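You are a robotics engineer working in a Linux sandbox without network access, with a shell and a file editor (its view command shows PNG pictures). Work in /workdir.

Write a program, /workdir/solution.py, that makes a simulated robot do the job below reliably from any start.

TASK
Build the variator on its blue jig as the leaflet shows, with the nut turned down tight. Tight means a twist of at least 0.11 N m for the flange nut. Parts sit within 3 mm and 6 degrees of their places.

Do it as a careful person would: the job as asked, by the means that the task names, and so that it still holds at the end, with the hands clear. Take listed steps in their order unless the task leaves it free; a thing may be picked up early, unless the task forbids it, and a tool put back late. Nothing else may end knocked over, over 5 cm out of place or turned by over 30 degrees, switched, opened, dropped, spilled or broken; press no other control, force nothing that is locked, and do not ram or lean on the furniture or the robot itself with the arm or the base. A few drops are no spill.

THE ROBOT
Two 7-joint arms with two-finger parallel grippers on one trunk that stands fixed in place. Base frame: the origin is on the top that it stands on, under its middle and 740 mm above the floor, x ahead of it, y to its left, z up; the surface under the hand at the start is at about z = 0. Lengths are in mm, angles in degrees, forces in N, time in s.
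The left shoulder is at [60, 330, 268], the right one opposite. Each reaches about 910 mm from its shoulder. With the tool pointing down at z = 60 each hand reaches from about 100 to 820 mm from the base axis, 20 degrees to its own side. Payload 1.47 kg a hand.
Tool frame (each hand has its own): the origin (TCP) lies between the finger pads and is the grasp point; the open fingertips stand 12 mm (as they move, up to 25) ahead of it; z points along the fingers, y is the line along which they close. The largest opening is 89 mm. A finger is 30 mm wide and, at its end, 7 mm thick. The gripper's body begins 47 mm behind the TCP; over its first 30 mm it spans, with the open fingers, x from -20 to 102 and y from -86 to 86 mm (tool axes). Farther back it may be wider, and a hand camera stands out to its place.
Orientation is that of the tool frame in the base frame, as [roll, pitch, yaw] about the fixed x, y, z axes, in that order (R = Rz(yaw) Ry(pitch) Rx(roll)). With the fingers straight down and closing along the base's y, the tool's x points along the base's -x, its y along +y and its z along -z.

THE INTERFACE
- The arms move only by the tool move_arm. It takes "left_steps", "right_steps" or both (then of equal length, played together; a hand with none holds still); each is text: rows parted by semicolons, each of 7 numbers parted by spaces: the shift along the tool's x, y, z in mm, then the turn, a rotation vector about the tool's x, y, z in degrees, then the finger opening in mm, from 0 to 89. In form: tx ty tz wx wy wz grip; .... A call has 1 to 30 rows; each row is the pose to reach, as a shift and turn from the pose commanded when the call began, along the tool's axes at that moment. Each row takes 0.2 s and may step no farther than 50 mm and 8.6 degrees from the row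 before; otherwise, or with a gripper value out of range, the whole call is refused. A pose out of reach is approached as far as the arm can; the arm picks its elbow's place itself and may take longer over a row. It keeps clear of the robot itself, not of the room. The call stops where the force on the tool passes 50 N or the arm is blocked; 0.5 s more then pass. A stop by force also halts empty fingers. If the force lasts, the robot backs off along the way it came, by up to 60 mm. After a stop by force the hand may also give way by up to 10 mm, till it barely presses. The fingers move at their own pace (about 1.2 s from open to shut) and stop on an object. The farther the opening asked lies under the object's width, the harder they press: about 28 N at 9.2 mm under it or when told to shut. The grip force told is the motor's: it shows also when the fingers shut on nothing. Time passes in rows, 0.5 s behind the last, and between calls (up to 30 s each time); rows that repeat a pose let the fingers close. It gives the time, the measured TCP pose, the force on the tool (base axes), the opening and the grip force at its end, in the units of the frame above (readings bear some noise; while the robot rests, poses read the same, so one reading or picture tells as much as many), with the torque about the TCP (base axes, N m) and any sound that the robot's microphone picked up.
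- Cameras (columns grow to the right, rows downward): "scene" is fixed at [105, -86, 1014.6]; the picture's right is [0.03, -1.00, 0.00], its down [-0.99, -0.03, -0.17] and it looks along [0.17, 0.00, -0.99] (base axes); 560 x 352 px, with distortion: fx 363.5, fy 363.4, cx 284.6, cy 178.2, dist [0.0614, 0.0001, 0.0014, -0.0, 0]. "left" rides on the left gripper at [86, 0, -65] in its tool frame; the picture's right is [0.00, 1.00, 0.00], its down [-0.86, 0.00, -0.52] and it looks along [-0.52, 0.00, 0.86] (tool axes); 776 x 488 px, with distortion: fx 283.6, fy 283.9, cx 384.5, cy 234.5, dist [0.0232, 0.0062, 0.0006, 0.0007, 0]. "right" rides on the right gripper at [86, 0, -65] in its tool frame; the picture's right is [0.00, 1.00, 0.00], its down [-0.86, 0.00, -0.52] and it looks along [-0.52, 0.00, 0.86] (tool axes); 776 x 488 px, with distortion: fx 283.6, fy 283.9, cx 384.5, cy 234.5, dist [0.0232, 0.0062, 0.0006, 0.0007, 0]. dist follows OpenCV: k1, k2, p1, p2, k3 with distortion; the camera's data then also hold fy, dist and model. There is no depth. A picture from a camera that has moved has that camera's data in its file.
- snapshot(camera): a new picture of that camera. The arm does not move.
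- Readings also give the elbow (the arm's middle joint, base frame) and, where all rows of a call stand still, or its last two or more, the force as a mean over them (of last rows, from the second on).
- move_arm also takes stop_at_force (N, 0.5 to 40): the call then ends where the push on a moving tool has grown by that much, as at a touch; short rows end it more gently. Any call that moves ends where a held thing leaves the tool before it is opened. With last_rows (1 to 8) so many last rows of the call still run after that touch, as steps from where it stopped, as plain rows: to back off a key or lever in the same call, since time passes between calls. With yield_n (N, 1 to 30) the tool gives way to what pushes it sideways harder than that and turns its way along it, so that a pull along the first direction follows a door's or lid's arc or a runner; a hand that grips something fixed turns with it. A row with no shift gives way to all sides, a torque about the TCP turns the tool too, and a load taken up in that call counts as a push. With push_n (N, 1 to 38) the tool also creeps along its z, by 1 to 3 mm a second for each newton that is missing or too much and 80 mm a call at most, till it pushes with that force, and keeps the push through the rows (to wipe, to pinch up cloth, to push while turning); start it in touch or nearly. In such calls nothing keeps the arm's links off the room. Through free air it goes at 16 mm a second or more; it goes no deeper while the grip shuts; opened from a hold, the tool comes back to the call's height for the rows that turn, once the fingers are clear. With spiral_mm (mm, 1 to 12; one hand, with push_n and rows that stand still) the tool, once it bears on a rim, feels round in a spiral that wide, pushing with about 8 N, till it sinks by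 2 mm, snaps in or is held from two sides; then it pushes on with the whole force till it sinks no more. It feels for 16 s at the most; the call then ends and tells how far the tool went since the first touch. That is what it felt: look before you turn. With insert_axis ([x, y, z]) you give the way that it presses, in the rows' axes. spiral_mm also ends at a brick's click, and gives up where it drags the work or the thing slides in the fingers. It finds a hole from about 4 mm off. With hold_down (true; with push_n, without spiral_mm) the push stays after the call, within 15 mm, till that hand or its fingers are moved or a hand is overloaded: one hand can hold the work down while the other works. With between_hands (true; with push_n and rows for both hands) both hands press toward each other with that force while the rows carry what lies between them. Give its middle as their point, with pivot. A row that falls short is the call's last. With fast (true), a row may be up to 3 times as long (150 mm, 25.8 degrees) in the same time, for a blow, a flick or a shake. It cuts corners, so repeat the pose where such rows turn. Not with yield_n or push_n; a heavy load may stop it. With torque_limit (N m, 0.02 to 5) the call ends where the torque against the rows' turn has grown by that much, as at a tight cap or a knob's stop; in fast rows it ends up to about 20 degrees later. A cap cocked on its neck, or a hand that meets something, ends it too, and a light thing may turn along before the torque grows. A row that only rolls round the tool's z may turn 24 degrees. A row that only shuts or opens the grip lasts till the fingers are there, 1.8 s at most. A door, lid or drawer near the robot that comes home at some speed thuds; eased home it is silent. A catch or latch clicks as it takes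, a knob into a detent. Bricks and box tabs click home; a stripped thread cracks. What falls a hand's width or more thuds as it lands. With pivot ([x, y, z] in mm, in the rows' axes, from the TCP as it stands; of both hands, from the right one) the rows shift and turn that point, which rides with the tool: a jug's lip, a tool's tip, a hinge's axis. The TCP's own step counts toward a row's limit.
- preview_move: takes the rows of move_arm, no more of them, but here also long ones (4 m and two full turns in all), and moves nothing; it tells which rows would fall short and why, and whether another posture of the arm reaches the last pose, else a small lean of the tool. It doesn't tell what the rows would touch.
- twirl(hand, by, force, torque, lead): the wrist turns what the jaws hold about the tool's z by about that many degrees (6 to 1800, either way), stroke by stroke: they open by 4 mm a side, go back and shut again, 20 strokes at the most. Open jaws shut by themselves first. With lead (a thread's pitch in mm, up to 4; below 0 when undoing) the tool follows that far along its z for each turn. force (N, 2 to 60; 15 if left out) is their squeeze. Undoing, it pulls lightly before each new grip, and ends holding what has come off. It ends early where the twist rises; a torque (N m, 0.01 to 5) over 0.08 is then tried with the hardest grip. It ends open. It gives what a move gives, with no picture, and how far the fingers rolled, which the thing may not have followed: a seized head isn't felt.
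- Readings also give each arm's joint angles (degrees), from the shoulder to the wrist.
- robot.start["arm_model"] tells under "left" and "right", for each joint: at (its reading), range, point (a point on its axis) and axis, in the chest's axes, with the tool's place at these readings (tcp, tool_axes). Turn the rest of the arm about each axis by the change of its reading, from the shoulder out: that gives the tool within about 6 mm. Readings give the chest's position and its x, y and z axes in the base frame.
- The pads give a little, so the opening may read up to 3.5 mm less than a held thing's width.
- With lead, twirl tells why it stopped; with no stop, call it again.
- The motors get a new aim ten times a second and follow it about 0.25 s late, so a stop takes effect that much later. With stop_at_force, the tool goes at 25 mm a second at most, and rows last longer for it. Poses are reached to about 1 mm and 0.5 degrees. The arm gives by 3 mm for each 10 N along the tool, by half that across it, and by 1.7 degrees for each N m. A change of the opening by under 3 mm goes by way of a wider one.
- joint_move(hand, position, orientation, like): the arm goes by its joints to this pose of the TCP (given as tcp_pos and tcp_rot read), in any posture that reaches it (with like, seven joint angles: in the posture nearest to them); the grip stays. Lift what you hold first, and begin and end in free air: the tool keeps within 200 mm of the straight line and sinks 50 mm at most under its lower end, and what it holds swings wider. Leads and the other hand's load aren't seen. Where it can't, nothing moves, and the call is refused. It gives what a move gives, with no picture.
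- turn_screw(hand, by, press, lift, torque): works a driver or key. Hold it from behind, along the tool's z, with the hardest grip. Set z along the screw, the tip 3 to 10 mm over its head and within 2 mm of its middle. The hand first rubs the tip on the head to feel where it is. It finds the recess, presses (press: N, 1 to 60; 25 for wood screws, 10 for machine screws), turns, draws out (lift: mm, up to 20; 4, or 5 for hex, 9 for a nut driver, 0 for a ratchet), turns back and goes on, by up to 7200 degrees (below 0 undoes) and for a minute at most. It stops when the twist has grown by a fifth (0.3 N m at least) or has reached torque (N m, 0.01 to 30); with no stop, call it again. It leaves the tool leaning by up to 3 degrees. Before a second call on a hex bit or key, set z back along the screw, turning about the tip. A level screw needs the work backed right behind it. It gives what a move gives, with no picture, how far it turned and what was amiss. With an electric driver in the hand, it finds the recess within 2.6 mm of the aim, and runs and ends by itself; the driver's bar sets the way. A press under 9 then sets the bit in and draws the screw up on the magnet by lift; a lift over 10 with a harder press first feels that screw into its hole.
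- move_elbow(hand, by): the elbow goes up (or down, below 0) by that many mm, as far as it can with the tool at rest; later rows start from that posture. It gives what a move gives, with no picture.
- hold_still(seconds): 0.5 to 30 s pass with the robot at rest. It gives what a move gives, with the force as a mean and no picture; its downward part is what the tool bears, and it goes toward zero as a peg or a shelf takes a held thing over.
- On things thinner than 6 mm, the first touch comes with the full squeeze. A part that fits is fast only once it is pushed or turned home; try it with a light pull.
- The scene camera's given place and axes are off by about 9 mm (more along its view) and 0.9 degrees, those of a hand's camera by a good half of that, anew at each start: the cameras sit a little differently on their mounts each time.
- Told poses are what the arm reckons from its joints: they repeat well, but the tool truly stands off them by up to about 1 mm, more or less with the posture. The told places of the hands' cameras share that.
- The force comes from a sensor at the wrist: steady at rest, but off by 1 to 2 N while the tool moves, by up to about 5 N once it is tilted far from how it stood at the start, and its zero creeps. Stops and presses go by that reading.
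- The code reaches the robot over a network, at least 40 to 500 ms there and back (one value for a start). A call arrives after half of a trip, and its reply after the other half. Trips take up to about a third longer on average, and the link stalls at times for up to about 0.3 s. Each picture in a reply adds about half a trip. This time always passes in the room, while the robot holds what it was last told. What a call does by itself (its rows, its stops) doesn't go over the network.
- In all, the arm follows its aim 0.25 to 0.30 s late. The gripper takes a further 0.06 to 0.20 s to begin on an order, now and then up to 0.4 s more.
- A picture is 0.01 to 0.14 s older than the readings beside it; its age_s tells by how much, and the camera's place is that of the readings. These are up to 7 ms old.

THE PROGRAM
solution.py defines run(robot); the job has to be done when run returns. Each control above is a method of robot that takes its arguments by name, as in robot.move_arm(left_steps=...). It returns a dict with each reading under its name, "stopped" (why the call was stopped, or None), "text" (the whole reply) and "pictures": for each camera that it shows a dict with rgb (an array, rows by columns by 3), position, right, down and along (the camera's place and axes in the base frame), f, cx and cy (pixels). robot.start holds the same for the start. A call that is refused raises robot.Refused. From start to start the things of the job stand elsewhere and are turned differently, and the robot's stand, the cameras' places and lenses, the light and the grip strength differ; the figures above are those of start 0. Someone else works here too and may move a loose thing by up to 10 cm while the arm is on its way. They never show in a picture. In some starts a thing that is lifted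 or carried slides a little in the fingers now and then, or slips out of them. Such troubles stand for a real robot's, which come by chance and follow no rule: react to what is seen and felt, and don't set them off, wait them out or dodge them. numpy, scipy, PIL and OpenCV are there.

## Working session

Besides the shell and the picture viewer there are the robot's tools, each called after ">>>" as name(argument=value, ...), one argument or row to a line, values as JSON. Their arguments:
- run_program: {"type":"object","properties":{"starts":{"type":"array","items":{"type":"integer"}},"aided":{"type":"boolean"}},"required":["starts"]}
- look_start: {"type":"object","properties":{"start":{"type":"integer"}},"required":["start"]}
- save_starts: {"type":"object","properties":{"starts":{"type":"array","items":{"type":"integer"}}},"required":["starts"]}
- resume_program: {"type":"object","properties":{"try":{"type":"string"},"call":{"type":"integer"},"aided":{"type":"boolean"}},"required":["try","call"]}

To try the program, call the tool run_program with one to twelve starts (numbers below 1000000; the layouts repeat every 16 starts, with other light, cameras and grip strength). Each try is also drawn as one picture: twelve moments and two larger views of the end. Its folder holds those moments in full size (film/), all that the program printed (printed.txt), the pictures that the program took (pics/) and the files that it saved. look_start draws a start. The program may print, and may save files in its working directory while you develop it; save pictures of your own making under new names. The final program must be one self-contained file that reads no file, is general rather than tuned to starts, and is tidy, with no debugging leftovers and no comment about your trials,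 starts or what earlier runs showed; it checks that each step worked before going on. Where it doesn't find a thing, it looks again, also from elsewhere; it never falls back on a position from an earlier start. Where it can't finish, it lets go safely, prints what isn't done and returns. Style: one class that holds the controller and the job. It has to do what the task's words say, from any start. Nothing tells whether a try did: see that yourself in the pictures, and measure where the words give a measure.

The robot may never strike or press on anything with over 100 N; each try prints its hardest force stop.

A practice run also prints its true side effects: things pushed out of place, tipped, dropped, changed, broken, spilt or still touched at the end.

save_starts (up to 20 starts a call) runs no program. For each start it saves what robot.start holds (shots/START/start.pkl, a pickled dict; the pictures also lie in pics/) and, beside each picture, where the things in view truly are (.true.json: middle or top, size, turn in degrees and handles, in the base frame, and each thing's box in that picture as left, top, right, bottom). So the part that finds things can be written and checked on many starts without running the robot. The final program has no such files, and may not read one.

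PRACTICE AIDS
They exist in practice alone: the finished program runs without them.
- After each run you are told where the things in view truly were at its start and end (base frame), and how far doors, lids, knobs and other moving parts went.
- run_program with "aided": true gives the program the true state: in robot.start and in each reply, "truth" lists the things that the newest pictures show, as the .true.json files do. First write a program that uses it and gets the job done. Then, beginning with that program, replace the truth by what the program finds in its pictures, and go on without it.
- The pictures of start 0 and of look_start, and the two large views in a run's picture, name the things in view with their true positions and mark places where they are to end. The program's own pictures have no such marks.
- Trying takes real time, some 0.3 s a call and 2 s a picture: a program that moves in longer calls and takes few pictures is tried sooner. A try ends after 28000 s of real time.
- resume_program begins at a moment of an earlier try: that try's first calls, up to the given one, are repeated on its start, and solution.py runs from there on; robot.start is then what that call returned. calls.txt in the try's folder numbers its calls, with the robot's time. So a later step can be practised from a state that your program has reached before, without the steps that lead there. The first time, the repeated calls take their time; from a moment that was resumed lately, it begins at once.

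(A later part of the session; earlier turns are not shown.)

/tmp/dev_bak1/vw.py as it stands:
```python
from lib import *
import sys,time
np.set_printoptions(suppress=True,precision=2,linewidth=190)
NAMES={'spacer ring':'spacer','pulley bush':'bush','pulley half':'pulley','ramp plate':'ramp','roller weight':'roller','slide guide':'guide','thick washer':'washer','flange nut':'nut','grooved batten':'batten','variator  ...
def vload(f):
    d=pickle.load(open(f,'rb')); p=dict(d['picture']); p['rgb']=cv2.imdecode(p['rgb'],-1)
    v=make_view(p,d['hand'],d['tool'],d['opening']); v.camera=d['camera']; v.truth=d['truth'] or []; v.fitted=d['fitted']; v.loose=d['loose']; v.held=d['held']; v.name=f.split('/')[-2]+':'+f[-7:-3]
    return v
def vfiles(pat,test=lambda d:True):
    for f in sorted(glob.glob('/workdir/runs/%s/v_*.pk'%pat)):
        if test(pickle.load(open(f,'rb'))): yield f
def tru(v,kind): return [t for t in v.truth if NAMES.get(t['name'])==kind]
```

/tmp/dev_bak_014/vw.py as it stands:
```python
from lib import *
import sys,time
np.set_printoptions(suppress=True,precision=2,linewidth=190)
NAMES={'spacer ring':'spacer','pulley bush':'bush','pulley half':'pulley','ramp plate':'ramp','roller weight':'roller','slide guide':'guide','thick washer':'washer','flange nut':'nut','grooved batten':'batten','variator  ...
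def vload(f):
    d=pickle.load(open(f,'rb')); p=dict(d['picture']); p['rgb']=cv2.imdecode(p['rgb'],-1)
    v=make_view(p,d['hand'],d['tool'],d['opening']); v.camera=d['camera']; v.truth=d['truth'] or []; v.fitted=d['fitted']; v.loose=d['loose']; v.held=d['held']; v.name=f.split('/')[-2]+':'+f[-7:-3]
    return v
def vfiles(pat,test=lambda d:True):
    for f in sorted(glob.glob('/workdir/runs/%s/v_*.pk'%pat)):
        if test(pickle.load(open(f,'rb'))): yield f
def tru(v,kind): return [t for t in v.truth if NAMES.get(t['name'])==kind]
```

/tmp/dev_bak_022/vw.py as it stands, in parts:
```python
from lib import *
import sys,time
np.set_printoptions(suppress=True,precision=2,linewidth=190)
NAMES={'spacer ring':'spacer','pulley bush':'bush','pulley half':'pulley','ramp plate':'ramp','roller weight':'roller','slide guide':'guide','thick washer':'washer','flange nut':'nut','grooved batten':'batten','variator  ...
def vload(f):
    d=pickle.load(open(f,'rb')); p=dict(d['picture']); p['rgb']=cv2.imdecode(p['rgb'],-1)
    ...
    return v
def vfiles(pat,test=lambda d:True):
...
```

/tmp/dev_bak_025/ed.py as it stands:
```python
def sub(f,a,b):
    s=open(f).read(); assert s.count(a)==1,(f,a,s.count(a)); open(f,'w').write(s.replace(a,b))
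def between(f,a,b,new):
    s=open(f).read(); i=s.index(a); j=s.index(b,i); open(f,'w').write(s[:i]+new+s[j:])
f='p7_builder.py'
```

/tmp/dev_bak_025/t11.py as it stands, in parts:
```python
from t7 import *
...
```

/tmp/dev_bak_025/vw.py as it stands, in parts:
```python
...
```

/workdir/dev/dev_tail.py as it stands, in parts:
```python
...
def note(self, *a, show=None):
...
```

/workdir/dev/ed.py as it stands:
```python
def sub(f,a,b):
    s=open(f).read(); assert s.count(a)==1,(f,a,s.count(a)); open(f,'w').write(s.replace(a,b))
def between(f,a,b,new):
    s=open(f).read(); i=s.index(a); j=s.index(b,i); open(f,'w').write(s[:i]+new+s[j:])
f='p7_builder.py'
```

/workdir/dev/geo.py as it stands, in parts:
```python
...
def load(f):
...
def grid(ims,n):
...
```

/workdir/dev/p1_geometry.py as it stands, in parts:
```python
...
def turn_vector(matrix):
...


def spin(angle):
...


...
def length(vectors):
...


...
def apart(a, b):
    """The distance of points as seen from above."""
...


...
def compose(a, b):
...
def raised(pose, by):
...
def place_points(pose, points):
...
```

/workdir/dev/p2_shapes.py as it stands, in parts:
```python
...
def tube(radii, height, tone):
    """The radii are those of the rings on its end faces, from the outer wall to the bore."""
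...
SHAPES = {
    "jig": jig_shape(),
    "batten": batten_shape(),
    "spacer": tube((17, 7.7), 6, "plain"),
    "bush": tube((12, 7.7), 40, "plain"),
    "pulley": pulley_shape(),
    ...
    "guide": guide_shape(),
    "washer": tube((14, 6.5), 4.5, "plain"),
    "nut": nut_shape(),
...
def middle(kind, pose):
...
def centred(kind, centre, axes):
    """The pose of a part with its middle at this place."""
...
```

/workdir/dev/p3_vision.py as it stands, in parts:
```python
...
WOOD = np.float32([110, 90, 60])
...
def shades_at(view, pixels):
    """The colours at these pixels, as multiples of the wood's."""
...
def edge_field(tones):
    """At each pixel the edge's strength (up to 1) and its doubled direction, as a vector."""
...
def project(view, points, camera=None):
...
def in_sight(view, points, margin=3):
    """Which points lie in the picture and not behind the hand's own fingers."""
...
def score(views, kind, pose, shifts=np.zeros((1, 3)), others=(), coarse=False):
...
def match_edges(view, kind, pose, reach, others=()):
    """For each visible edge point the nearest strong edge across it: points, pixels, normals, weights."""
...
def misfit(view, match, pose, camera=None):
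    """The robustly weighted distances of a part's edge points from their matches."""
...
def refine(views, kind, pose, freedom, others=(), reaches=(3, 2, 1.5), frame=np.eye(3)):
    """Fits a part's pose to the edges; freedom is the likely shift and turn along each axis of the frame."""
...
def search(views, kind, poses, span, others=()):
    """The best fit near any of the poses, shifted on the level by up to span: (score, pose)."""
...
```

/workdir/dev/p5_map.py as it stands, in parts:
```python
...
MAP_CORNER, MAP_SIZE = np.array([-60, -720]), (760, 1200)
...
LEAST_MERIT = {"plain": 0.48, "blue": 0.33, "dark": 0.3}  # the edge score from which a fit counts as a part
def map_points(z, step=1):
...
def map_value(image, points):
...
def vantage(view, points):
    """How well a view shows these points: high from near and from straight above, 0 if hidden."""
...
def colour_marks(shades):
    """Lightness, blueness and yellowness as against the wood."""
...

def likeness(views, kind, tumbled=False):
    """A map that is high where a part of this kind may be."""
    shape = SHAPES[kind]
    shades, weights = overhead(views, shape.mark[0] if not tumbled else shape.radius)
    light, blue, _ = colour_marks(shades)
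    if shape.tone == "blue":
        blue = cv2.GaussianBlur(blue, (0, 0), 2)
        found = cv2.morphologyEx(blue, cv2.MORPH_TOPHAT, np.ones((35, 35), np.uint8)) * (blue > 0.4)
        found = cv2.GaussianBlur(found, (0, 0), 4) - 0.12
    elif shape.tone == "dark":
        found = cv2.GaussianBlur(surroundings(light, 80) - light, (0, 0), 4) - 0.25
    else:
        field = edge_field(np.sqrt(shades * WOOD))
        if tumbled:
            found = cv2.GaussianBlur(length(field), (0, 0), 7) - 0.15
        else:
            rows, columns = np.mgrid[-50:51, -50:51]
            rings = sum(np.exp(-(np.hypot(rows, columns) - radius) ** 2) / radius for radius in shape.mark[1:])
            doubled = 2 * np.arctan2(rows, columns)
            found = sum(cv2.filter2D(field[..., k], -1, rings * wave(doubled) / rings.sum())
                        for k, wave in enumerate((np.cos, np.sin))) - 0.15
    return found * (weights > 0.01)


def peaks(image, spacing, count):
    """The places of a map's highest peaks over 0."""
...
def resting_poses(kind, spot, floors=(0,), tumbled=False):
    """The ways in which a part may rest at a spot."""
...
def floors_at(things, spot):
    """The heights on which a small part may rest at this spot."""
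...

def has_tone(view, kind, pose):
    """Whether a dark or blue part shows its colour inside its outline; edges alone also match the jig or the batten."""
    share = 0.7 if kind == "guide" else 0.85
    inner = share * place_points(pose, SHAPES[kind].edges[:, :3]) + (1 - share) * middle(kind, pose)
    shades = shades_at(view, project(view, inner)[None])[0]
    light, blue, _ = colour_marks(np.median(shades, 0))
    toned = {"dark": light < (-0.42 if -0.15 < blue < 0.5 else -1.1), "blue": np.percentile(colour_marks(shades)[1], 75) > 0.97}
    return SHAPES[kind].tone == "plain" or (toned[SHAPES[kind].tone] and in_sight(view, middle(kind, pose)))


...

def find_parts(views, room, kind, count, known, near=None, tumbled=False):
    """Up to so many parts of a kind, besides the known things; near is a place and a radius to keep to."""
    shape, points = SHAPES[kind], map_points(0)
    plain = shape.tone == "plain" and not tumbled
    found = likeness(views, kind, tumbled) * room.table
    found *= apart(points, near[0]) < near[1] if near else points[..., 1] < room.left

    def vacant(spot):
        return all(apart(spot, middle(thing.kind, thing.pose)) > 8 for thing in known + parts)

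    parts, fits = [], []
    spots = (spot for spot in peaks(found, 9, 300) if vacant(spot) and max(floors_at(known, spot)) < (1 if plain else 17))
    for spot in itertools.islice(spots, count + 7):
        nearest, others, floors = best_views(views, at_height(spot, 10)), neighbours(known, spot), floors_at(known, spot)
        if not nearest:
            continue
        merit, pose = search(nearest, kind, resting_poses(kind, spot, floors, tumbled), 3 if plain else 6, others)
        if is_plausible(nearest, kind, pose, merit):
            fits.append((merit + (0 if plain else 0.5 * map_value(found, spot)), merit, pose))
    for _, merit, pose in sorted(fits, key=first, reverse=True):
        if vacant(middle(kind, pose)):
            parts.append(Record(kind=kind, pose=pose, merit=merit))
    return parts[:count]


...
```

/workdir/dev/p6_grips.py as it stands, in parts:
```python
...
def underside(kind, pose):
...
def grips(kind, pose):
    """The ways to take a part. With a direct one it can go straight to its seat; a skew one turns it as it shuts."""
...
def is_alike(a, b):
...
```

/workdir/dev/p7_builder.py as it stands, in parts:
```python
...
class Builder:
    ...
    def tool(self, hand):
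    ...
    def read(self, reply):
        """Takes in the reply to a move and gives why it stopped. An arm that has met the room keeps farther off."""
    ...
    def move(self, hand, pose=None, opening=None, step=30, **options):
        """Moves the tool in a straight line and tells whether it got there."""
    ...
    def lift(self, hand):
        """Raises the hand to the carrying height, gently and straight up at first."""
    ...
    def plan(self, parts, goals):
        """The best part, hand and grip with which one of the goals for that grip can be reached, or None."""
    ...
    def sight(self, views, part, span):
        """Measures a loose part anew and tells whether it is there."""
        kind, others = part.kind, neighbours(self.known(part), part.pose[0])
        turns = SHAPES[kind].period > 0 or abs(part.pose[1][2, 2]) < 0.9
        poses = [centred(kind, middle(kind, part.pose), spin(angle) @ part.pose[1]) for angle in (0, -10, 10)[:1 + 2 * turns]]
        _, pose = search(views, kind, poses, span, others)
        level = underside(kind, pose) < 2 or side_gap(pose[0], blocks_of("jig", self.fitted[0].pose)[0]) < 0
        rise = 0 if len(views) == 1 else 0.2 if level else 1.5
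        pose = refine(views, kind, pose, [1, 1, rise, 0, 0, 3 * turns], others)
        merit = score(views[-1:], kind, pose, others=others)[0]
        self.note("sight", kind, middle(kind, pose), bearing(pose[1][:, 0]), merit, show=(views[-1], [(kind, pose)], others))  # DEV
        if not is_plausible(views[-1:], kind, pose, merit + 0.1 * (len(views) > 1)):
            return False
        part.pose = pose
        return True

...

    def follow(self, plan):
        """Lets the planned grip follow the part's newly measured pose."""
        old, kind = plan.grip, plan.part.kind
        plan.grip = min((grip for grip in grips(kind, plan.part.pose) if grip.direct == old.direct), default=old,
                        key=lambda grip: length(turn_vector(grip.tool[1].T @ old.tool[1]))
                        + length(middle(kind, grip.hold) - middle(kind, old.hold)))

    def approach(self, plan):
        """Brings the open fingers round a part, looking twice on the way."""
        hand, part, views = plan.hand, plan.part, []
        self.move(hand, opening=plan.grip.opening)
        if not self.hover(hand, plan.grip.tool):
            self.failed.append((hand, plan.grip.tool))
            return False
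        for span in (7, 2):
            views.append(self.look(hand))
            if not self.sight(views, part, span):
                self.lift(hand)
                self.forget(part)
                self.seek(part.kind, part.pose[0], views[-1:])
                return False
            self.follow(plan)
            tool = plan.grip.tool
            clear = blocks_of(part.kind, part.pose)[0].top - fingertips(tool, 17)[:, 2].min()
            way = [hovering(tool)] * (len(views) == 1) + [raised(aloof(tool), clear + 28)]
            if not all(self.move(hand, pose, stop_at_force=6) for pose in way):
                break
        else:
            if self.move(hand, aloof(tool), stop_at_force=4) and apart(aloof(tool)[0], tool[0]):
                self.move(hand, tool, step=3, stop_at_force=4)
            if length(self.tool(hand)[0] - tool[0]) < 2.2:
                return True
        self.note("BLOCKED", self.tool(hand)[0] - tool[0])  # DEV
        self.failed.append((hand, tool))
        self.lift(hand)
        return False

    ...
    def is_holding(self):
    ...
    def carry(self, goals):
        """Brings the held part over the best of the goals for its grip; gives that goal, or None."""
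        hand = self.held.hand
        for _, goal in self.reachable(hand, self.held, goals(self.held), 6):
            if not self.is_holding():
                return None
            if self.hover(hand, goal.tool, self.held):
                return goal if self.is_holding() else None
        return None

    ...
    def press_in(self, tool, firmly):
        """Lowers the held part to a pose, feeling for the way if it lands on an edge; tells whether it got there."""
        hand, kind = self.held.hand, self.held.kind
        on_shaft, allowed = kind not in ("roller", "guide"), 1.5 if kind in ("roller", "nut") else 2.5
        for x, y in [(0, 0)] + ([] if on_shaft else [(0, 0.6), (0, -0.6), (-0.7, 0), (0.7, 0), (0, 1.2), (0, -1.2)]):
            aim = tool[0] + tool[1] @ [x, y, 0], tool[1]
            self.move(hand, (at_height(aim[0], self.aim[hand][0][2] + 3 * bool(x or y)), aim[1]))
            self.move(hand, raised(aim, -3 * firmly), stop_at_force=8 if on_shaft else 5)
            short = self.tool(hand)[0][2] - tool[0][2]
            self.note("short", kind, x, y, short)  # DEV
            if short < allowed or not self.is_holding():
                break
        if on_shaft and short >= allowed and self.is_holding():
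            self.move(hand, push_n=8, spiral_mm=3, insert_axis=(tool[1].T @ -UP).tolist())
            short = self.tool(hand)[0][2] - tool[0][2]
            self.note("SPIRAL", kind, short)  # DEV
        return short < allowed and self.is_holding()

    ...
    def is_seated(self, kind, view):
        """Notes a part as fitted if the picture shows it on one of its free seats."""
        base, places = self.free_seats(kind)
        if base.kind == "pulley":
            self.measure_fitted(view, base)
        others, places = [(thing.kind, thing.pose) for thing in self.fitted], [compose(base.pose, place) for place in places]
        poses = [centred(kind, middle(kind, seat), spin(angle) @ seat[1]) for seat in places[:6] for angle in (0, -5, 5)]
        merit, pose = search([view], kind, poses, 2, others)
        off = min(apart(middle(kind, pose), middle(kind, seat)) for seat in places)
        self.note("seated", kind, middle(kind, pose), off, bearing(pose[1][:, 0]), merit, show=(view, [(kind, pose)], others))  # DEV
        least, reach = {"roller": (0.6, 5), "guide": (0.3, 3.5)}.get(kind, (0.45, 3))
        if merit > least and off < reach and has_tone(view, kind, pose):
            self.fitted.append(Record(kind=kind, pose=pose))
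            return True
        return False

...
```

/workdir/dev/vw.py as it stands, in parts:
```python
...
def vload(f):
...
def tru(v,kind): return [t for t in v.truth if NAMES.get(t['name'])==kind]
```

```bash
cd /workdir/dev; cat > t36.py <<'E'
from vw import *
import re
for run in sorted(glob.glob('/workdir/runs/025_*')+glob.glob('/workdir/runs/022_*')):
    J=[];R=[]
    for f in sorted(glob.glob(run+'/v_*.pk'))[6:40:2]:
        v=vload(f)
        if not v.fitted: continue
        jig=v.fitted[0].pose
        pts=place_points(jig,np.array([(x,y,8.) for x in np.arange(-42,43,3) for y in (-56,-54,54,56,-45,45)]))
        ok=in_sight(v,pts)
        if ok.sum()>30 and len(v.fitted)<4: J.append(np.percentile(colour_marks(shades_at(v,project(v,pts[ok])[None])[0])[1],[75,90]))
        for t in tru(v,'roller'):
            c=np.array(t['centre'])
            if c[2]<20 and vantage(v,c)>.3:
                m,p=search([v],'roller',resting_poses('roller',c,(c[2]-9,))[1:],4)
                e=SHAPES['roller'].edges[:, :3]
                inner=.85*place_points(p,e)+.15*middle('roller',p)
                if m>.5: R.append(np.percentile(colour_marks(shades_at(v,project(v,inner)[None])[0])[1],[75,90]))
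    print(run[-12:],'jig',np.median(J,0),np.max(J,0),'roller',np.min(R,0),np.median(R,0),len(R))
E
python t36.py
```

```text
/022_start12 jig [0.83 0.86] [0.91 0.98] roller [0.28 0.32] [1.28 1.33] 35
/022_start14 jig [0.85 0.89] [0.95 1.  ] roller [1.1  1.17] [1.34 1.4 ] 20
/022_start15 jig [0.82 0.85] [0.92 0.96] roller [1.03 1.09] [1.28 1.32] 10
/022_start18 jig [0.83 0.88] [0.95 1.12] roller [1.07 1.11] [1.16 1.24] 12
/022_start29 jig [0.89 0.93] [0.92 0.96] roller [1.15 1.27] [1.31 1.4 ] 14
s/022_start6 jig [0.82 0.92] [0.94 1.4 ] roller [1.14 1.18] [1.28 1.35] 28
s/022_start7 jig [0.87 0.89] [0.88 0.92] roller [1.12 1.21] [1.32 1.37] 17
s/022_start9 jig [0.82 0.84] [0.9  0.93] roller [1.07 1.16] [1.24 1.32] 29
/025_start33 jig [0.83 0.87] [0.87 1.08] roller [0.99 1.09] [1.24 1.33] 20
/025_start34 jig [0.86 0.89] [0.92 0.99] roller [1.1  1.17] [1.25 1.31] 15
/025_start35 jig [0.85 0.87] [0.95 0.97] roller [1.2  1.26] [1.31 1.36] 21
/025_start36 jig [0.8  0.85] [0.95 0.97] roller [0.4  0.64] [1.22 1.28] 38
/025_start37 jig [0.8  0.87] [0.87 0.96] roller [1.01 1.09] [1.18 1.25] 18
/025_start41 jig [0.84 0.87] [0.9  0.97] roller [1.15 1.25] [1.27 1.35] 25
s/025_start6 jig [0.83 0.92] [0.95 1.41] roller [1.17 1.2 ] [1.29 1.37] 29
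s/025_start7 jig [0.85 0.89] [0.88 0.93] roller [1.17 1.26] [1.32 1.37] 13
```

```bash
cd /workdir/dev; python - <<'E'
from ed import *
g='p5_map.py'
between(g,'def has_tone(','def find_parts','''def has_tone(view, kind, pose, merit):
    """Whether a dark or blue part shows its colour inside its outline; edges alone also match the jig or the batten."""
    tone = SHAPES[kind].tone
    share = 0.7 if tone == "dark" else 0.85
    inner = share * place_points(pose, SHAPES[kind].edges[:, :3]) + (1 - share) * middle(kind, pose)
    shades = shades_at(view, project(view, inner)[None])[0]
    light, blue, _ = colour_marks(np.median(shades, 0))
    toned = {"dark": light < (-0.42 if -0.15 < blue < 0.5 else -1.1),
             "blue": np.percentile(colour_marks(shades)[1], 75) > 0.97 - max(0, merit - 0.55)}
    return tone == "plain" or (toned[tone] and in_sight(view, middle(kind, pose)))


def is_plausible(views, kind, pose, merit):
    """Whether a fit with this edge score is a part: its tone is right and not too much of it is said to be hidden."""
    least = LEAST_MERIT[SHAPES[kind].tone]
    return (merit > least and score(views, kind, pose)[0] > 0.6 * least
            and any(has_tone(view, kind, pose, merit) for view in views))


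''')
sub(g,'''        field = edge_field(np.sqrt(shades * WOOD))
        if tumbled:
            found = cv2.GaussianBlur(length(field), (0, 0), 7) - 0.15
        else:
            rows, columns = np.mgrid[-50:51, -50:51]
            rings = sum(np.exp(-(np.hypot(rows, columns) - radius) ** 2) / radius for radius in shape.mark[1:])
            doubled = 2 * np.arctan2(rows, columns)
            found = sum(cv2.filter2D(field[..., k], -1, rings * wave(doubled) / rings.sum())
                        for k, wave in enumerate((np.cos, np.sin))) - 0.15
    return found * (weights > 0.01)
''','''        field = edge_field(np.sqrt(shades * WOOD))
        found = np.full(MAP_SIZE, -1.0)
        for pattern in outline_patterns(kind) if tumbled else [ring_pattern(shape.mark[1:])]:
            pattern = pattern / length(pattern).sum()
            found = np.maximum(found, sum(cv2.filter2D(field[..., k], -1, pattern[..., k]) for k in (0, 1)) - 0.15)
    return found * (weights > 0.01)
''')
sub(g,'def likeness(','''def ring_pattern(radii):
    """The field of edge directions of rings round one middle."""
    rows, columns = np.mgrid[-50:51, -50:51]
    rings = sum(np.exp(-(np.hypot(rows, columns) - radius) ** 2) / radius for radius in radii)
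    doubled = 2 * np.arctan2(rows, columns)
    return np.dstack([rings * np.cos(doubled), rings * np.sin(doubled)])


def outline_patterns(kind):
    """The fields of edge directions of a part's outline from above, for each way in which it may rest."""
    for pose in resting_poses(kind, np.array([50, 50, 0]), tumbled=True):
        outline = cv2.convexHull(np.int32(np.round(place_points(pose, SHAPES[kind].edges[:, :3])[:, 1::-1])))
        filled = cv2.fillConvexPoly(np.zeros((101, 101, 3), np.float32), outline, (0.7, 0.7, 0.7))
        yield edge_field(cv2.GaussianBlur(filled, (0, 0), 1.2))


def likeness(''')
sub(f,'has_tone(view, kind, pose):','has_tone(view, kind, pose, merit):')
E
cat > t34.py <<'E'
from vw import *
def case(run,ns,state,kind,near):
    views=[vload('/workdir/runs/%s/v_%04d.pk'%(run,n)) for n in ns]
    st=pickle.load(open('/workdir/runs/%s/state_%d.pk'%(run,state),'rb'))
    room=st['room']; known=views[-1].fitted+room.battens+views[-1].loose
    t=time.time()
    f=likeness(views,kind,True)*room.table
    print([(t['centre'],t['tilt']) for v in views[-1:] for t in tru(v,kind)],time.time()-t)
    for s in peaks(f*(apart(map_points(0),np.array(near))<200),9,6): print(s,map_value(f,s),min(apart(s,middle(t.kind,t.pose)) for t in known),floors_at(known,s))
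    for p in find_parts(views,room,kind,1,known,(np.array(near),200),True): print('found',middle(kind,p.pose),p.pose[1][:,2],p.merit)
case('025_start37',(76,78),59,'bush',[338,-192,0])
case('025_start37',(84,86,88,92,97,99,101,105),59,'bush',[338,-192,0])
import re
for l in open('/workdir/runs/022_start18/log.txt'):
    if 'SEEK' in l or 'checkpoint' in l: print(l.strip()[:120])
E
python t34.py; ls ../runs/022_start18/v_04[89]* ../runs/022_start18/v_05[0]*
```

```text
[([234.0, -218.0, 12.0], 90)] 0.9255168437957764
[ 421. -298.    0.] 0.534896969795227 2.683559689043459 {np.int64(0)}
[ 500. -285.    0.] 0.4471176564693451 69.57629902742119 {np.int64(0)}
[ 445. -240.    0.] 0.37675192952156067 1.508048276003467 {np.float64(18.0)}
[ 496. -216.    0.] 0.3688649833202362 2.4831888833067324 {np.float64(18.0)}
[ 324. -378.    0.] 0.30733197927474976 66.10472574322904 {np.float64(13.0)}
[ 233. -219.    0.] 0.3006042242050171 12.105251903358843 {np.float64(0.0)}
found [ 234.73 -217.44   12.  ] [-0.13 -0.99  0.  ] 0.672942048322289
[([234.0, -218.0, 12.0], 90)] 1.1909916400909424
[ 235. -219.    0.] 0.4764009416103363 10.41724238119309 {np.float64(0.0)}
[ 497. -214.    0.] 0.4343526065349579 1.689243440900118 {np.float64(18.0)}
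[ 502. -284.    0.] 0.4133246839046478 69.02519155205208 {np.int64(0)}
[ 422. -298.    0.] 0.38744887709617615 2.5025334154992946 {np.int64(0)}
[372. -15.   0.] 0.3556824028491974 2.471866832206009 {np.int64(0)}
[ 445. -240.    0.] 0.35395851731300354 1.508048276003467 {np.float64(18.0)}
found [ 234.88 -217.21   12.  ] [-0.1  -0.99  0.  ] 0.7391943617543403
40 77s checkpoint 0
77 149s SEEK spacer 2 [162.87 148.68 3.00] [0.00 0.00 1.00] 0.77
97 181s checkpoint 1
117 209s checkpoint 2
137 239s checkpoint 3
159 274s checkpoint 4
182 308s checkpoint 5
205 344s checkpoint 6
229 380s checkpoint 7
237 392s SEEK roller 1 [234.76 -69.88 9.00] [0.99 -0.17 0.00] 1.31
263 432s checkpoint 8
285 465s checkpoint 9
305 495s SEEK ramp 2 [328.47 206.97 10.50] [0.00 0.00 1.00] 0.75
325 524s checkpoint 10
373 593s SEEK guide 1
377 598s SEEK guide 2 [472.96 -85.33 9.00] [0.00 0.00 1.00] 0.44
402 636s checkpoint 11
424 672s checkpoint 12
428 679s SEEK guide 1
432 686s SEEK guide 2 [424.84 114.76 9.00] [0.00 0.00 1.00] 1.27
455 720s checkpoint 13
476 750s checkpoint 14
495 778s SEEK nut 2
519 826s SEEK nut 8 [131.61 139.66 6.50] [0.00 0.00 1.00] 0.51
529 846s SEEK nut 1
534 856s SEEK nut 2
559 906s SEEK nut 8
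584 955s SEEK nut 8
608 1004s SEEK nut 8 [129.75 140.33 6.50] [0.00 -0.00 -1.00] 1.03
633 1054s SEEK nut 8
658 1103s SEEK nut 8 [129.73 140.22 6.50] [0.00 -0.00 -1.00] 1.04
682 1152s SEEK nut 8
706 1201s SEEK nut 8 [129.72 140.17 6.50] [0.00 -0.00 -1.00] 1.03
730 1251s SEEK nut 8
754 1299s SEEK nut 8 [131.86 139.64 6.50] [0.00 0.00 1.00] 0.51
759 1309s SEEK nut 1
764 1317s SEEK nut 2
787 1362s SEEK nut 8
812 1412s SEEK nut 8
../runs/022_start18/v_0480.pk
../runs/022_start18/v_0483.pk
../runs/022_start18/v_0493.pk
../runs/022_start18/v_0495.pk
../runs/022_start18/v_0498.pk
../runs/022_start18/v_0500.pk
../runs/022_start18/v_0502.pk
../runs/022_start18/v_0506.pk
```

```bash
cd /workdir/dev; cat > t37.py <<'E'
exec(open('t34.py').read().split("case('025")[0])
case('022_start18',(493,495),476,'nut',[203,-93,0])
case('022_start18',(498,500,502,506,511,513,515,519),476,'nut',[203,50,0])
case('022_start18',(532,534),476,'nut',[130,140,0])
E
ls ../runs/022_start18/v_05[0-3]* | xargs -n1 basename | tr '\n' ' '; python t37.py; cat > t29.py <<'E'
from vw import *
import re
out={}
for run in sorted(glob.glob('/workdir/runs/022_*')+glob.glob('/workdir/runs/025_*')):
    last=None
    for l in open(run+'/log.txt'):
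        if ' seated roller' in l and ' mv ' in (last or '') or (' seated roller' in l and last2 and ' mv ' in last2):
            n,kind=int(l.split()[0]),l.split()[3]; v=vload(run+'/v_%04d.pk'%n)
            b=Builder.__new__(Builder); b.fitted=v.fitted; b.held=None; L=[]; b.note=lambda *a,**k:L.append(a)
            ok=b.is_seated(kind,v); a=L[-1]
            out.setdefault(kind,[]).append([a[3],a[5],ok])
            if not ok or a[5]<.65: print(run[-10:],n,a[2:],ok)
            if ok and len([t for t in b.fitted if t.kind=='roller'])<6:
                ok=b.is_seated(kind,v); a=L[-1]; out.setdefault('empty',[]).append([a[3],a[5],ok])
        last2,last=last,l
for k in sorted(out): print(k,len(out[k]),np.percentile(out[k],[0,5,50,95,100],axis=0).T.round(2).tolist())
E
python t29.py
```

```text
v_0500.pk v_0502.pk v_0506.pk v_0511.pk v_0513.pk v_0515.pk v_0519.pk v_0524.pk v_0527.pk v_0531.pk v_0534.pk v_0538.pk [([131.0, 140.0, 7.0], 180)] 1.9444243907928467
[275. -30.   0.] 0.40449389815330505 2.0992583397038036 {np.float64(50.0), np.float64(51.0)}
[342. -69.   0.] 0.3955553472042084 22.256769006447218 {np.float64(32.0), np.float64(50.0)}
[336. -20.   0.] 0.3681667745113373 16.754608975873822 {np.float64(50.0)}
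[331. -97.   0.] 0.3357907831668854 23.393309302260576 {np.float64(7.0)}
[ 235. -276.    0.] 0.32451674342155457 105.38238779343371 {np.float64(8.0), np.float64(13.0)}
[ 231. -257.    0.] 0.3183068633079529 111.53029849333431 {np.float64(8.0)}
[([131.0, 140.0, 7.0], 180)] 2.4229209423065186
[129. 140.   0.] 0.5946239233016968 223.95612701702424 {np.int64(0)}
[294. -63.   0.] 0.20415782928466797 9.89573183668413 {np.float64(64.0), np.float64(65.0)}
[320.   9.   0.] 0.1725979745388031 20.64819597483028 {np.float64(7.0)}
[283. -61.   0.] 0.17106664180755615 9.206006334312058 {np.float64(64.0), np.float64(51.0)}
[313. -94.   0.] 0.1698920726776123 17.695696114548902 {np.float64(32.0), np.float64(50.0)}
[267.   6.   0.] 0.16816461086273193 38.854499751041665 {np.float64(7.0)}
found [129.77 140.32   6.5 ] [ 0. -0. -1.] 0.8316900076984307
25_start36 141 (array([321.43, -57.16,  37.8 ]), np.float64(2.5231729855425193), np.float64(-37.938299364044646), np.float64(0.5500109206167579)) False
empty 75 [[0.31, 1.13, 2.34, 3.46, 3.86], [0.21, 0.27, 0.41, 0.67, 0.69], [0.0, 0.0, 0.0, 0.0, 0.0]]
roller 87 [[0.01, 0.16, 0.81, 1.43, 3.28], [0.55, 0.68, 0.75, 0.82, 0.85], [0.0, 1.0, 1.0, 1.0, 1.0]]Traceback (most recent call last):
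  File "/workdir/dev/t37.py", line 4, in <module>
    case('022_start18',(532,534),476,'nut',[130,140,0])
    ~~~~^^^^^^^^^^^^^^^^^^^^^^^^^^^^^^^^^^^^^^^^^^^^^^^
  File "<string>", line 3, in case
  File "/workdir/dev/vw.py", line 6, in vload
    d=pickle.load(open(f,'rb')); p=dict(d['picture']); p['rgb']=cv2.imdecode(p['rgb'],-1)
                  ~~~~^^^^^^^^
FileNotFoundError: [Errno 2] No such file or directory: '/workdir/runs/022_start18/v_0532.pk'
```

```bash
cd /workdir/runs; for r in 021* 022* 025*; do echo -n "$r: "; grep -v " mv \| jm " $r/log.txt | grep -B2 -A1 "short spacer" | grep "hold\|short\|SPIRAL" | cut -d' ' -f3- | sed 's/\[[^]]*\] \(0\.[0-9]*\)$/\1/' | tr '\n' '|'; echo; done; echo; for k in bush pulley ramp washer nut guide roller; do echo -n "$k: "; cat 022*/log.txt 025*/log.txt | grep "short $k" | awk '{printf "%.1f ", $NF}' | cut -c1-400; echo; done
```

```text
021_start12: 
021_start14: 
021_start15: 
021_start18: 
021_start5: hold [-0.27 0.02 0.07] 0.74|short spacer 0 0 -0.34|
021_start6: 
021_start7: 
021_start9: 
022_start12: hold [-1.05 -0.56 0.48] 0.70|short spacer 0 0 45.61|SPIRAL spacer -1.39|
022_start14: hold [-0.76 -0.38 0.02] 0.75|short spacer 0 0 -0.57|
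022_start15: hold [-1.37 0.37 0.68] 0.77|short spacer 0 0 -1.11|
022_start18: hold [-1.25 -0.01 1.52] 0.73|short spacer 0 0 -0.80|
022_start29: hold [-0.11 0.76 -0.09] 0.74|short spacer 0 0 0.12|
022_start6: hold [-1.62 0.40 0.91] 0.79|short spacer 0 0 -1.62|
022_start7: hold [-1.43 0.13 0.79] 0.73|short spacer 0 0 -0.82|
022_start9: hold [-0.19 -0.06 0.15] 0.76|short spacer 0 0 -0.66|
025_start33: hold [-1.48 -0.60 0.82] 0.77|short spacer 0 0 43.83|SPIRAL spacer 37.13|hold [1.08 0.05 0.40] 0.43|short spacer 0 0 35.91|SPIRAL spacer 5.91|hold [-2.20 0.37 -2.52] 0.51|short spacer 0 0 44.07|SPIRAL spacer -2.33|
025_start34: hold [-0.74 0.54 0.02] 0.63|short spacer 0 0 -0.68|
025_start35: hold [-1.22 -0.07 0.77] 0.76|short spacer 0 0 39.27|SPIRAL spacer -3.03|
025_start36: hold [-1.47 0.39 0.90] 0.74|short spacer 0 0 44.29|SPIRAL spacer -5.91|
025_start37: hold [-1.67 0.80 1.75] 0.69|short spacer 0 0 42.29|SPIRAL spacer -3.31|
025_start41: hold [-1.23 0.15 0.89] 0.69|short spacer 0 0 -1.23|
025_start6: hold [-1.83 0.37 1.03] 0.79|short spacer 0 0 -1.58|
025_start7: hold [-1.06 0.37 0.70] 0.73|short spacer 0 0 -1.31|

bush: -0.5 -0.3 -0.3 0.1 -0.6 -0.2 -0.3 -0.9 -0.5 -0.3 -0.3 0.0 -0.1 -0.4 -0.1 

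pulley: 0.5 0.4 0.1 0.2 0.4 0.6 0.6 0.6 0.1 0.9 67.0 0.8 0.6 0.1 0.7 1.0 

ramp: -0.6 0.1 0.7 0.3 -0.5 -0.3 -0.2 -0.6 0.1 -0.3 0.1 

washer: -1.2 -0.7 -1.1 -1.4 -0.7 11.1 -1.0 -1.2 -1.3 -1.2 -0.8 

nut: 0.5 -0.5 -0.9 -0.3 -0.9 -1.2 -0.7 -0.5 -1.3 -1.1 

guide: -0.1 -1.1 -0.2 -0.2 -0.2 6.6 -0.2 0.3 0.1 -0.7 6.7 -0.9 0.2 8.2 7.8 0.7 0.1 0.6 0.9 6.7 7.0 -0.9 0.1 6.6 7.1 6.5 6.8 6.6 6.7 5.4 0.4 -0.4 0.2 6.6 -1.0 -0.2 -0.4 0.1 -0.6 0.1 -1.6 0.1 -0.8 0.1 -0.5 0.3 7.2 6.9 -0.3 0.2 -0.7 0.7 6.8 -0.2 -0.3 -1.5 -0.0 6.4 -1.8 -0.7 5.8 -1.6 -0.4 0.8 0.7 -0.9 -0.1 -0.7 -0.5 0.1 -0.2 -1.3 0.4 -1.3 -0.1 -0.6 -0.3 -0.2 -0.3 -0.5 0.5 -0.8 -0.1 -0.9 -0.2 0.1 

roller: 0.2 -0.0 -0.1 -0.4 -0.0 -0.1 -0.2 0.8 0.3 -0.0 -0.1 -0.5 0.2 0.1 -0.2 -0.1 -0.2 0.4 0.7 -0.1 0.3 -0.2 0.4 -0.3 0.1 -0.2 -0.0 -0.0 -0.4 -0.4 0.3 0.3 -0.6 -0.1 0.2 -0.5 -0.1 -0.2 -0.1 -0.2 -0.5 0.7 -0.2 0.2 -0.1 -0.1 -0.0 0.0 -0.4 -0.4 0.2 -0.1 0.0 0.7 0.0 0.0 0.1 3.0 0.2 -0.4 0.1 -0.6 -0.0 -0.2 -0.2 -0.6 -0.0 -0.3 0.4 0.1 0.1 -0.1 -0.0 -0.0 -0.4 -0.0 -0.5 -0.1 0.1 -0.1 0.3 0.1 0.5 -0.2 0.0 0.1 0.2 
```

```bash
cd /workdir/dev; python - <<'E'
import glob,cv2,os
from geo import grid
fs=[]
for r in sorted(glob.glob('/workdir/runs/025*')):
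    L=open(r+'/log.txt').read().split('\n')
    for i,l in enumerate(L):
        if 'short spacer' in l:
            n=[int(x.split()[0]) for x in L[:i] if ' hold ' in x][-1]
            fs+=glob.glob(r+'/c_%04d_*hold*'%n); break
cv2.imwrite('a.png',grid([cv2.imread(f) for f in fs],4)); print(fs)
E
```

```text
['/workdir/runs/025_start33/c_0110_009_hold.jpg', '/workdir/runs/025_start34/c_0072_005_hold.jpg', '/workdir/runs/025_start35/c_0070_005_hold.jpg', '/workdir/runs/025_start36/c_0073_005_hold.jpg', '/workdir/runs/025_start37/c_0051_003_hold.jpg', '/workdir/runs/025_start41/c_0074_005_hold.jpg', '/workdir/runs/025_start6/c_0074_005_hold.jpg', '/workdir/runs/025_start7/c_0072_005_hold.jpg']
```

View /workdir/dev/a.png

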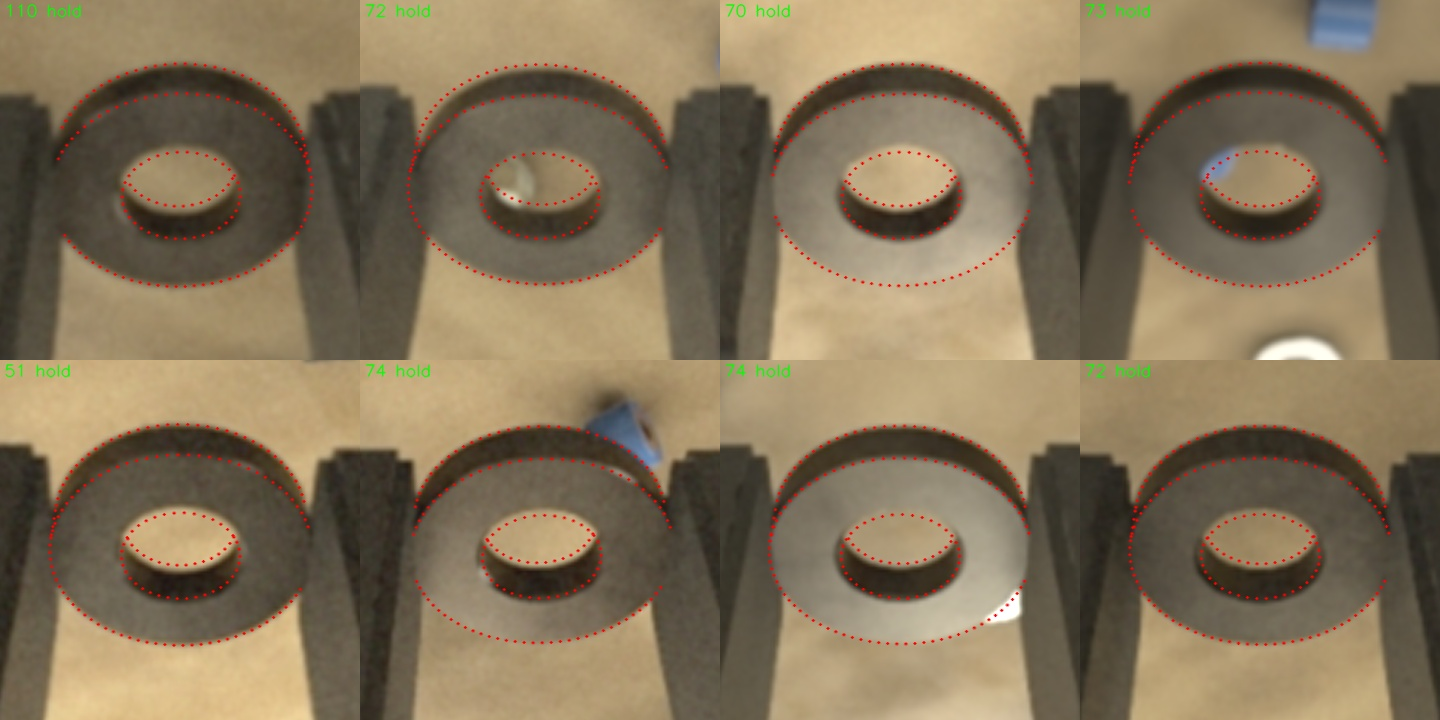

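```bash
cd /workdir/dev; cat > t38.py <<'E'
from vw import *
import re
H={}
for run in sorted(glob.glob('/workdir/runs/022_*')+glob.glob('/workdir/runs/025_*')):
    L=[l for l in open(run+'/log.txt') if ' mv ' not in l and ' jm ' not in l]
    for i,l in enumerate(L):
        if ' hold ' in l and ' JAM' not in L[i-1]:
            v=vload(run+'/v_%04d.pk'%int(l.split()[0]))
            H.setdefault(v.held.kind,[]).append((v,np.array(re.findall(r'\[([^\]]*)\]',l)[0].split(),float)))
for k in H:
    a=np.array([x[1] for x in H[k]]); print(k,len(a),'median',np.median(a,0),'mad',1.5*np.median(abs(a-np.median(a,0)),0))
for k,dims in (('spacer',[17,7.7,6]),('washer',[14,6.5,4.5]),('bush',[12,7.7,40])):
    for j in range(3):
        res=[]
        for d in (-.6,-.4,-.2,0,.2,.4,.6):
            D=list(dims); D[j]+=d; SHAPES[k]=tube(D[:2],D[2],'plain'); S=[];X=[]
            for v,_ in H[k][:10]:
                pose=compose(v.tool,v.held.hold)
                p=refine([v],k,pose,[1.5,.4,0,0,0,0],frame=v.tool[1],reaches=(3,2,1.5))
                m=match_edges(v,k,p,1.5); S.append((misfit(v,m,p)**2).sum()/m[3].sum()); X.append((p[0]-pose[0])@v.tool[1][:,0])
            res.append((np.median(S),np.median(X)))
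        dims[j]+=(-.6,-.4,-.2,0,.2,.4,.6)[int(np.argmin([r[0] for r in res]))]
        print(k,j,np.array(res).T.round(2).tolist())
    print(k,dims)
E
python t38.py
```

```text
spacer 16 median [-1.24  0.26  0.78] mad [0.35 0.41 0.29]
bush 15 median [-0.61 -0.27  0.47] mad [0.36 0.44 0.14]
pulley 16 median [0.04 0.19 0.01] mad [0.38 0.27 0.38]
roller 87 median [0.28 0.   0.57] mad [0.57 0.87 0.57]
ramp 11 median [ 0.35  0.24 -0.04] mad [0.42 0.48 0.24]
guide 35 median [-0.12  0.08  0.1 ] mad [0.32 0.8  0.33]
washer 11 median [-0.56  0.13  0.34] mad [0.33 1.23 0.24]
nut 10 median [-0.42 -0.31 -0.14] mad [0.4  0.39 0.46]
spacer 0 [[0.84, 0.7, 0.72, 0.84, 0.77, 0.79, 0.84], [0.08, -0.25, -0.52, -0.72, -0.98, -1.17, -0.88]]
spacer 1 [[0.59, 0.6, 0.64, 0.7, 0.8, 0.7, 0.62], [-0.24, -0.23, -0.24, -0.25, -0.27, -0.4, -0.4]]
spacer 2 [[0.62, 0.68, 0.64, 0.59, 0.63, 0.69, 0.68], [-0.42, -0.38, -0.32, -0.24, -0.27, -0.18, -0.08]]
spacer [16.6, 7.1000000000000005, 6]
washer 0 [[0.84, 0.93, 0.73, 0.78, 0.86, 0.9, 0.9], [0.35, 0.17, -0.11, -0.16, -0.3, -0.44, -0.51]]
washer 1 [[0.57, 0.67, 0.81, 0.73, 0.48, 0.5, 0.73], [-0.09, -0.1, -0.1, -0.11, -0.09, -0.11, -0.08]]
washer 2 [[0.79, 0.66, 0.56, 0.48, 0.53, 0.66, 0.68], [-0.42, -0.31, -0.2, -0.09, 0.04, 0.24, 0.49]]
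washer [13.8, 6.7, 4.5]
bush 0 [[0.88, 0.74, 0.68, 0.61, 0.87, 0.77, 0.78], [0.37, 0.22, -0.1, -0.31, -0.47, -0.29, -0.16]]
bush 1 [[0.59, 0.65, 0.58, 0.61, 0.74, 0.75, 0.53], [-0.28, -0.28, -0.29, -0.31, -0.3, -0.32, -0.32]]
bush 2 [[0.63, 0.55, 0.53, 0.53, 0.64, 0.63, 0.74], [-0.89, -0.67, -0.48, -0.32, -0.15, 0.06, 0.3]]
bush [12, 8.3, 40]
```

```bash
cd /workdir/dev; cat > t39.py <<'E'
exec(open('t38.py').read().split("for k in H:")[0])
for k,dims in (('spacer',[16.7,8.3,6]),('washer',[13.8,6.7,4.5]),('bush',[12,8.2,40])):
    for j in (1,0,2,1):
        res=[]; ds=np.arange(-.45,.46,.15)
        for d in ds:
            D=list(dims); D[j]+=d; SHAPES[k]=tube(D[:2],D[2],'plain'); S=[];X=[]
            for v,_ in H[k][:10]:
                pose=compose(v.tool,v.held.hold)
                p=refine([v],k,pose,[1.5,.4,0,0,0,0],frame=v.tool[1],reaches=(3,2,1.5))
                m=match_edges(v,k,p,1.5); S.append((misfit(v,m,p)**2).sum()/m[3].sum()); X.append((p[0]-pose[0])@v.tool[1][:,0])
            res.append((np.median(S),np.median(X)))
        dims[j]+=ds[int(np.argmin([r[0] for r in res]))]
        print(k,j,np.array(res).T.round(2).tolist())
    print(k,dims)
    SHAPES[k]=tube(dims[:2],dims[2],'plain'); X=[]
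    for v,_ in H[k]:
        pose=compose(v.tool,v.held.hold)
        p=refine([v],k,pose,[1.5,.4,.3,0,0,0],frame=v.tool[1],reaches=(3,2,1.5)); X.append((p[0]-pose[0])@v.tool[1])
    print(np.array(X).T)
E
python t39.py
```

```text
spacer 1 [[0.74, 0.73, 0.62, 0.54, 0.52, 0.54, 0.67], [-0.36, -0.48, -0.47, -0.44, -0.42, -0.41, -0.4]]
spacer 0 [[0.97, 0.87, 0.62, 0.52, 0.63, 0.82, 0.97], [-0.07, -0.22, -0.33, -0.42, -0.5, -0.59, -0.56]]
spacer 2 [[0.54, 0.52, 0.48, 0.52, 0.61, 0.69, 0.78], [-0.69, -0.59, -0.51, -0.42, -0.31, -0.18, 0.0]]
spacer 1 [[0.75, 0.64, 0.52, 0.48, 0.49, 0.64, 0.69], [-0.52, -0.55, -0.54, -0.51, -0.49, -0.47, -0.43]]
spacer [np.float64(16.7), np.float64(8.450000000000001), np.float64(5.85)]
[[-0.51 -0.18 -0.3  -0.13 -0.22 -0.56 -0.33  0.71 -0.72 -1.15 -0.37 -0.4  -0.43  0.04 -0.86  0.22]
 [-0.54 -0.3   0.35  0.03  0.27  0.41 -0.04 -0.02 -0.73  0.99 -0.12  0.37  0.74  0.04  0.31  0.28]
 [ 0.3  -0.19 -0.4   0.36 -0.2  -0.06 -0.3  -0.61 -0.21  0.03  0.08 -0.15  0.42 -0.33  0.19 -0.58]]
washer 1 [[0.81, 0.84, 0.68, 0.48, 0.47, 0.61, 0.79], [-0.11, -0.11, -0.1, -0.09, -0.1, -0.1, -0.07]]
washer 0 [[0.97, 0.91, 0.74, 0.47, 0.51, 0.71, 0.93], [0.37, 0.12, -0.01, -0.1, -0.15, -0.16, -0.23]]
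washer 2 [[0.69, 0.61, 0.53, 0.47, 0.45, 0.56, 0.7], [-0.32, -0.24, -0.17, -0.1, -0.01, 0.1, 0.27]]
washer 1 [[0.79, 0.67, 0.52, 0.45, 0.61, 0.75, 0.76], [-0.03, -0.02, 0.0, -0.01, -0.03, -0.02, 0.01]]
washer [np.float64(13.8), np.float64(6.85), np.float64(4.6499999999999995)]
[[ 0.8  -0.22 -0.21  0.22  0.04 -0.73 -0.96  0.23 -0.29 -0.05 -0.11]
 [ 0.94 -0.37 -0.96  0.23 -0.75  0.2   1.01 -0.28  0.95 -0.73  0.52]
 [ 0.09  0.25  0.17  0.17 -0.06 -0.05 -0.04  0.22 -0.3   0.04  0.21]]
bush 1 [[0.63, 0.74, 0.75, 0.63, 0.5, 0.46, 0.59], [-0.32, -0.3, -0.31, -0.33, -0.31, -0.3, -0.3]]
bush 0 [[0.87, 0.67, 0.53, 0.46, 0.72, 0.77, 0.88], [-0.04, -0.15, -0.26, -0.3, -0.42, -0.56, -0.69]]
bush 2 [[0.55, 0.5, 0.44, 0.46, 0.56, 0.69, 0.72], [-0.77, -0.59, -0.44, -0.3, -0.17, -0.03, 0.14]]
bush 1 [[0.68, 0.59, 0.49, 0.44, 0.54, 0.65, 0.69], [-0.39, -0.42, -0.43, -0.44, -0.4, -0.37, -0.36]]
bush [np.float64(12.0), np.float64(8.499999999999998), np.float64(39.85)]
[[-0.61 -0.8  -0.41 -0.39 -0.69 -0.22 -0.8  -0.42 -1.7  -0.52 -0.17 -1.28 -0.6  -0.04 -0.79]
 [-0.46 -0.31 -1.1  -0.01 -0.06 -0.3   0.06 -1.09 -0.8   0.97  0.22  0.12 -0.02 -0.88 -0.3 ]
 [ 0.23  0.42 -0.03 -0.21  0.23 -0.37  0.04  0.51  0.33  0.21  0.16  0.14  0.22 -0.21  0.11]]
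```

```bash
cd /workdir/dev; python - <<'E'
from ed import *
g='p2_shapes.py'
sub(g,'tube((17, 7.7), 6,','tube((16.7, 8.45), 6,')
sub(g,'tube((12, 7.7), 40,','tube((11.9, 8.5), 40,')
sub(g,'tube((14, 6.5), 4.5,','tube((13.8, 6.85), 4.6,')
sub(f,'''        _, pose = search(views, kind, poses, span, others)
        level =''','''        if kind == "roller" and len(views) == 1:
            poses += resting_poses(kind, middle(kind, part.pose), [underside(kind, part.pose)])
        _, pose = search(views, kind, poses, span, others)
        turns = SHAPES[kind].period > 0 or abs(pose[1][2, 2]) < 0.9
        level =''')
sub(f,'''        turns = SHAPES[kind].period > 0 or abs(part.pose[1][2, 2]) < 0.9
        poses = [centred(kind, middle(kind, part.pose), spin(angle) @ part.pose[1]) for angle in (0, -10, 10)[:1 + 2 * turns]]
''','''        poses = [centred(kind, middle(kind, part.pose), spin(angle) @ part.pose[1]) for angle in (0, -10, 10)]
''')
between(f,'    def follow(','    def approach(','''    def follow(self, plan):
        """Lets the planned grip follow the part's newly measured pose; tells whether it is still much the same."""
        old, kind = plan.grip, plan.part.kind
        plan.grip = min((grip for grip in grips(kind, plan.part.pose) if grip.direct == old.direct), default=None,
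                        key=lambda grip: length(turn_vector(grip.tool[1].T @ old.tool[1]))
                        + length(middle(kind, grip.hold) - middle(kind, old.hold)))
        return (plan.grip is not None and is_alike(plan.grip.tool, old.tool)
                and abs(plan.grip.hold[1][:, 2] @ old.hold[1][:, 2]) > 0.9)

''')
sub(f,'''            self.follow(plan)
''','''            if not self.follow(plan):
                self.note("REPLAN", part.kind)  # DEV
                self.lift(hand)
                return False
''')
sub(f,'''            self.move(hand, raised(aim, -3 * firmly), stop_at_force=8 if on_shaft else 5)
''','''            if not self.is_holding():
                return False
            self.move(hand, raised(aim, -3 * firmly), stop_at_force=8 if on_shaft else 5)
''')
sub(f,'{"roller": (0.6, 5)','{"roller": (0.55, 5)')
E
cat dry.sh; python t11.py 0 2>&1 | tail -12 & python t11.py 1 2>&1 | tail -12; wait
```

```text
export OMP_NUM_THREADS=1; python dry.py 0 2 4 6 8 10 12 14 > o0.txt 2>&1 & python dry.py 1 3 5 7 9 11 13 15 > o1.txt 2>&1; wait; cat o0.txt o1.txt | sed 's/The variator is built and its nut is tight./ok/' | tr -s ' ' | tr '\n' ';' | sed -E 's/;([0-9]+ (ok|Stop))/\n\1/g'
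  File "/workdir/dev/t11.py", line 5, in <module>
    V=survey(s); T=truth(V); t=time.time()
  File "/workdir/dev/t5.py", line 6, in survey
    for v in views_of(s,[h+str(i) for i in range(4)]+[h+'cal%d'%i for i in range(3)]): v.camera=remounted(v,M[s,h][0]); V.append(v)
             ~~~~~~~~^^^^^^^^^^^^^^^^^^^^^^^^^^^^^^^^^^^^^^^^^^^^^^^^^^^^^^^^^^^^^^^^
  File "/workdir/dev/lib.py", line 22, in views_of
    d=load(f'{rundir(s)}/{n}.pkl'); v=dview(d,d['hand']); v.truth=d['truth']; out.append(v)
              ~~~~~~^^^
  File "/workdir/dev/lib.py", line 18, in rundir
    def rundir(s): return glob.glob(f'/workdir/runs/00[78]_start{s}')[0]
                          ~~~~~~~~~~~~~~~~~~~~~~~~~~~~~~~~~~~~~~~~~~~^^^
IndexError: list index out of range
  File "/workdir/dev/t11.py", line 5, in <module>
    V=survey(s); T=truth(V); t=time.time()
  File "/workdir/dev/t5.py", line 6, in survey
    for v in views_of(s,[h+str(i) for i in range(4)]+[h+'cal%d'%i for i in range(3)]): v.camera=remounted(v,M[s,h][0]); V.append(v)
             ~~~~~~~~^^^^^^^^^^^^^^^^^^^^^^^^^^^^^^^^^^^^^^^^^^^^^^^^^^^^^^^^^^^^^^^^
  File "/workdir/dev/lib.py", line 22, in views_of
    d=load(f'{rundir(s)}/{n}.pkl'); v=dview(d,d['hand']); v.truth=d['truth']; out.append(v)
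              ~~~~~~^^^
  File "/workdir/dev/lib.py", line 18, in rundir
    def rundir(s): return glob.glob(f'/workdir/runs/00[78]_start{s}')[0]
                          ~~~~~~~~~~~~~~~~~~~~~~~~~~~~~~~~~~~~~~~~~~~^^^
IndexError: list index out of range
```

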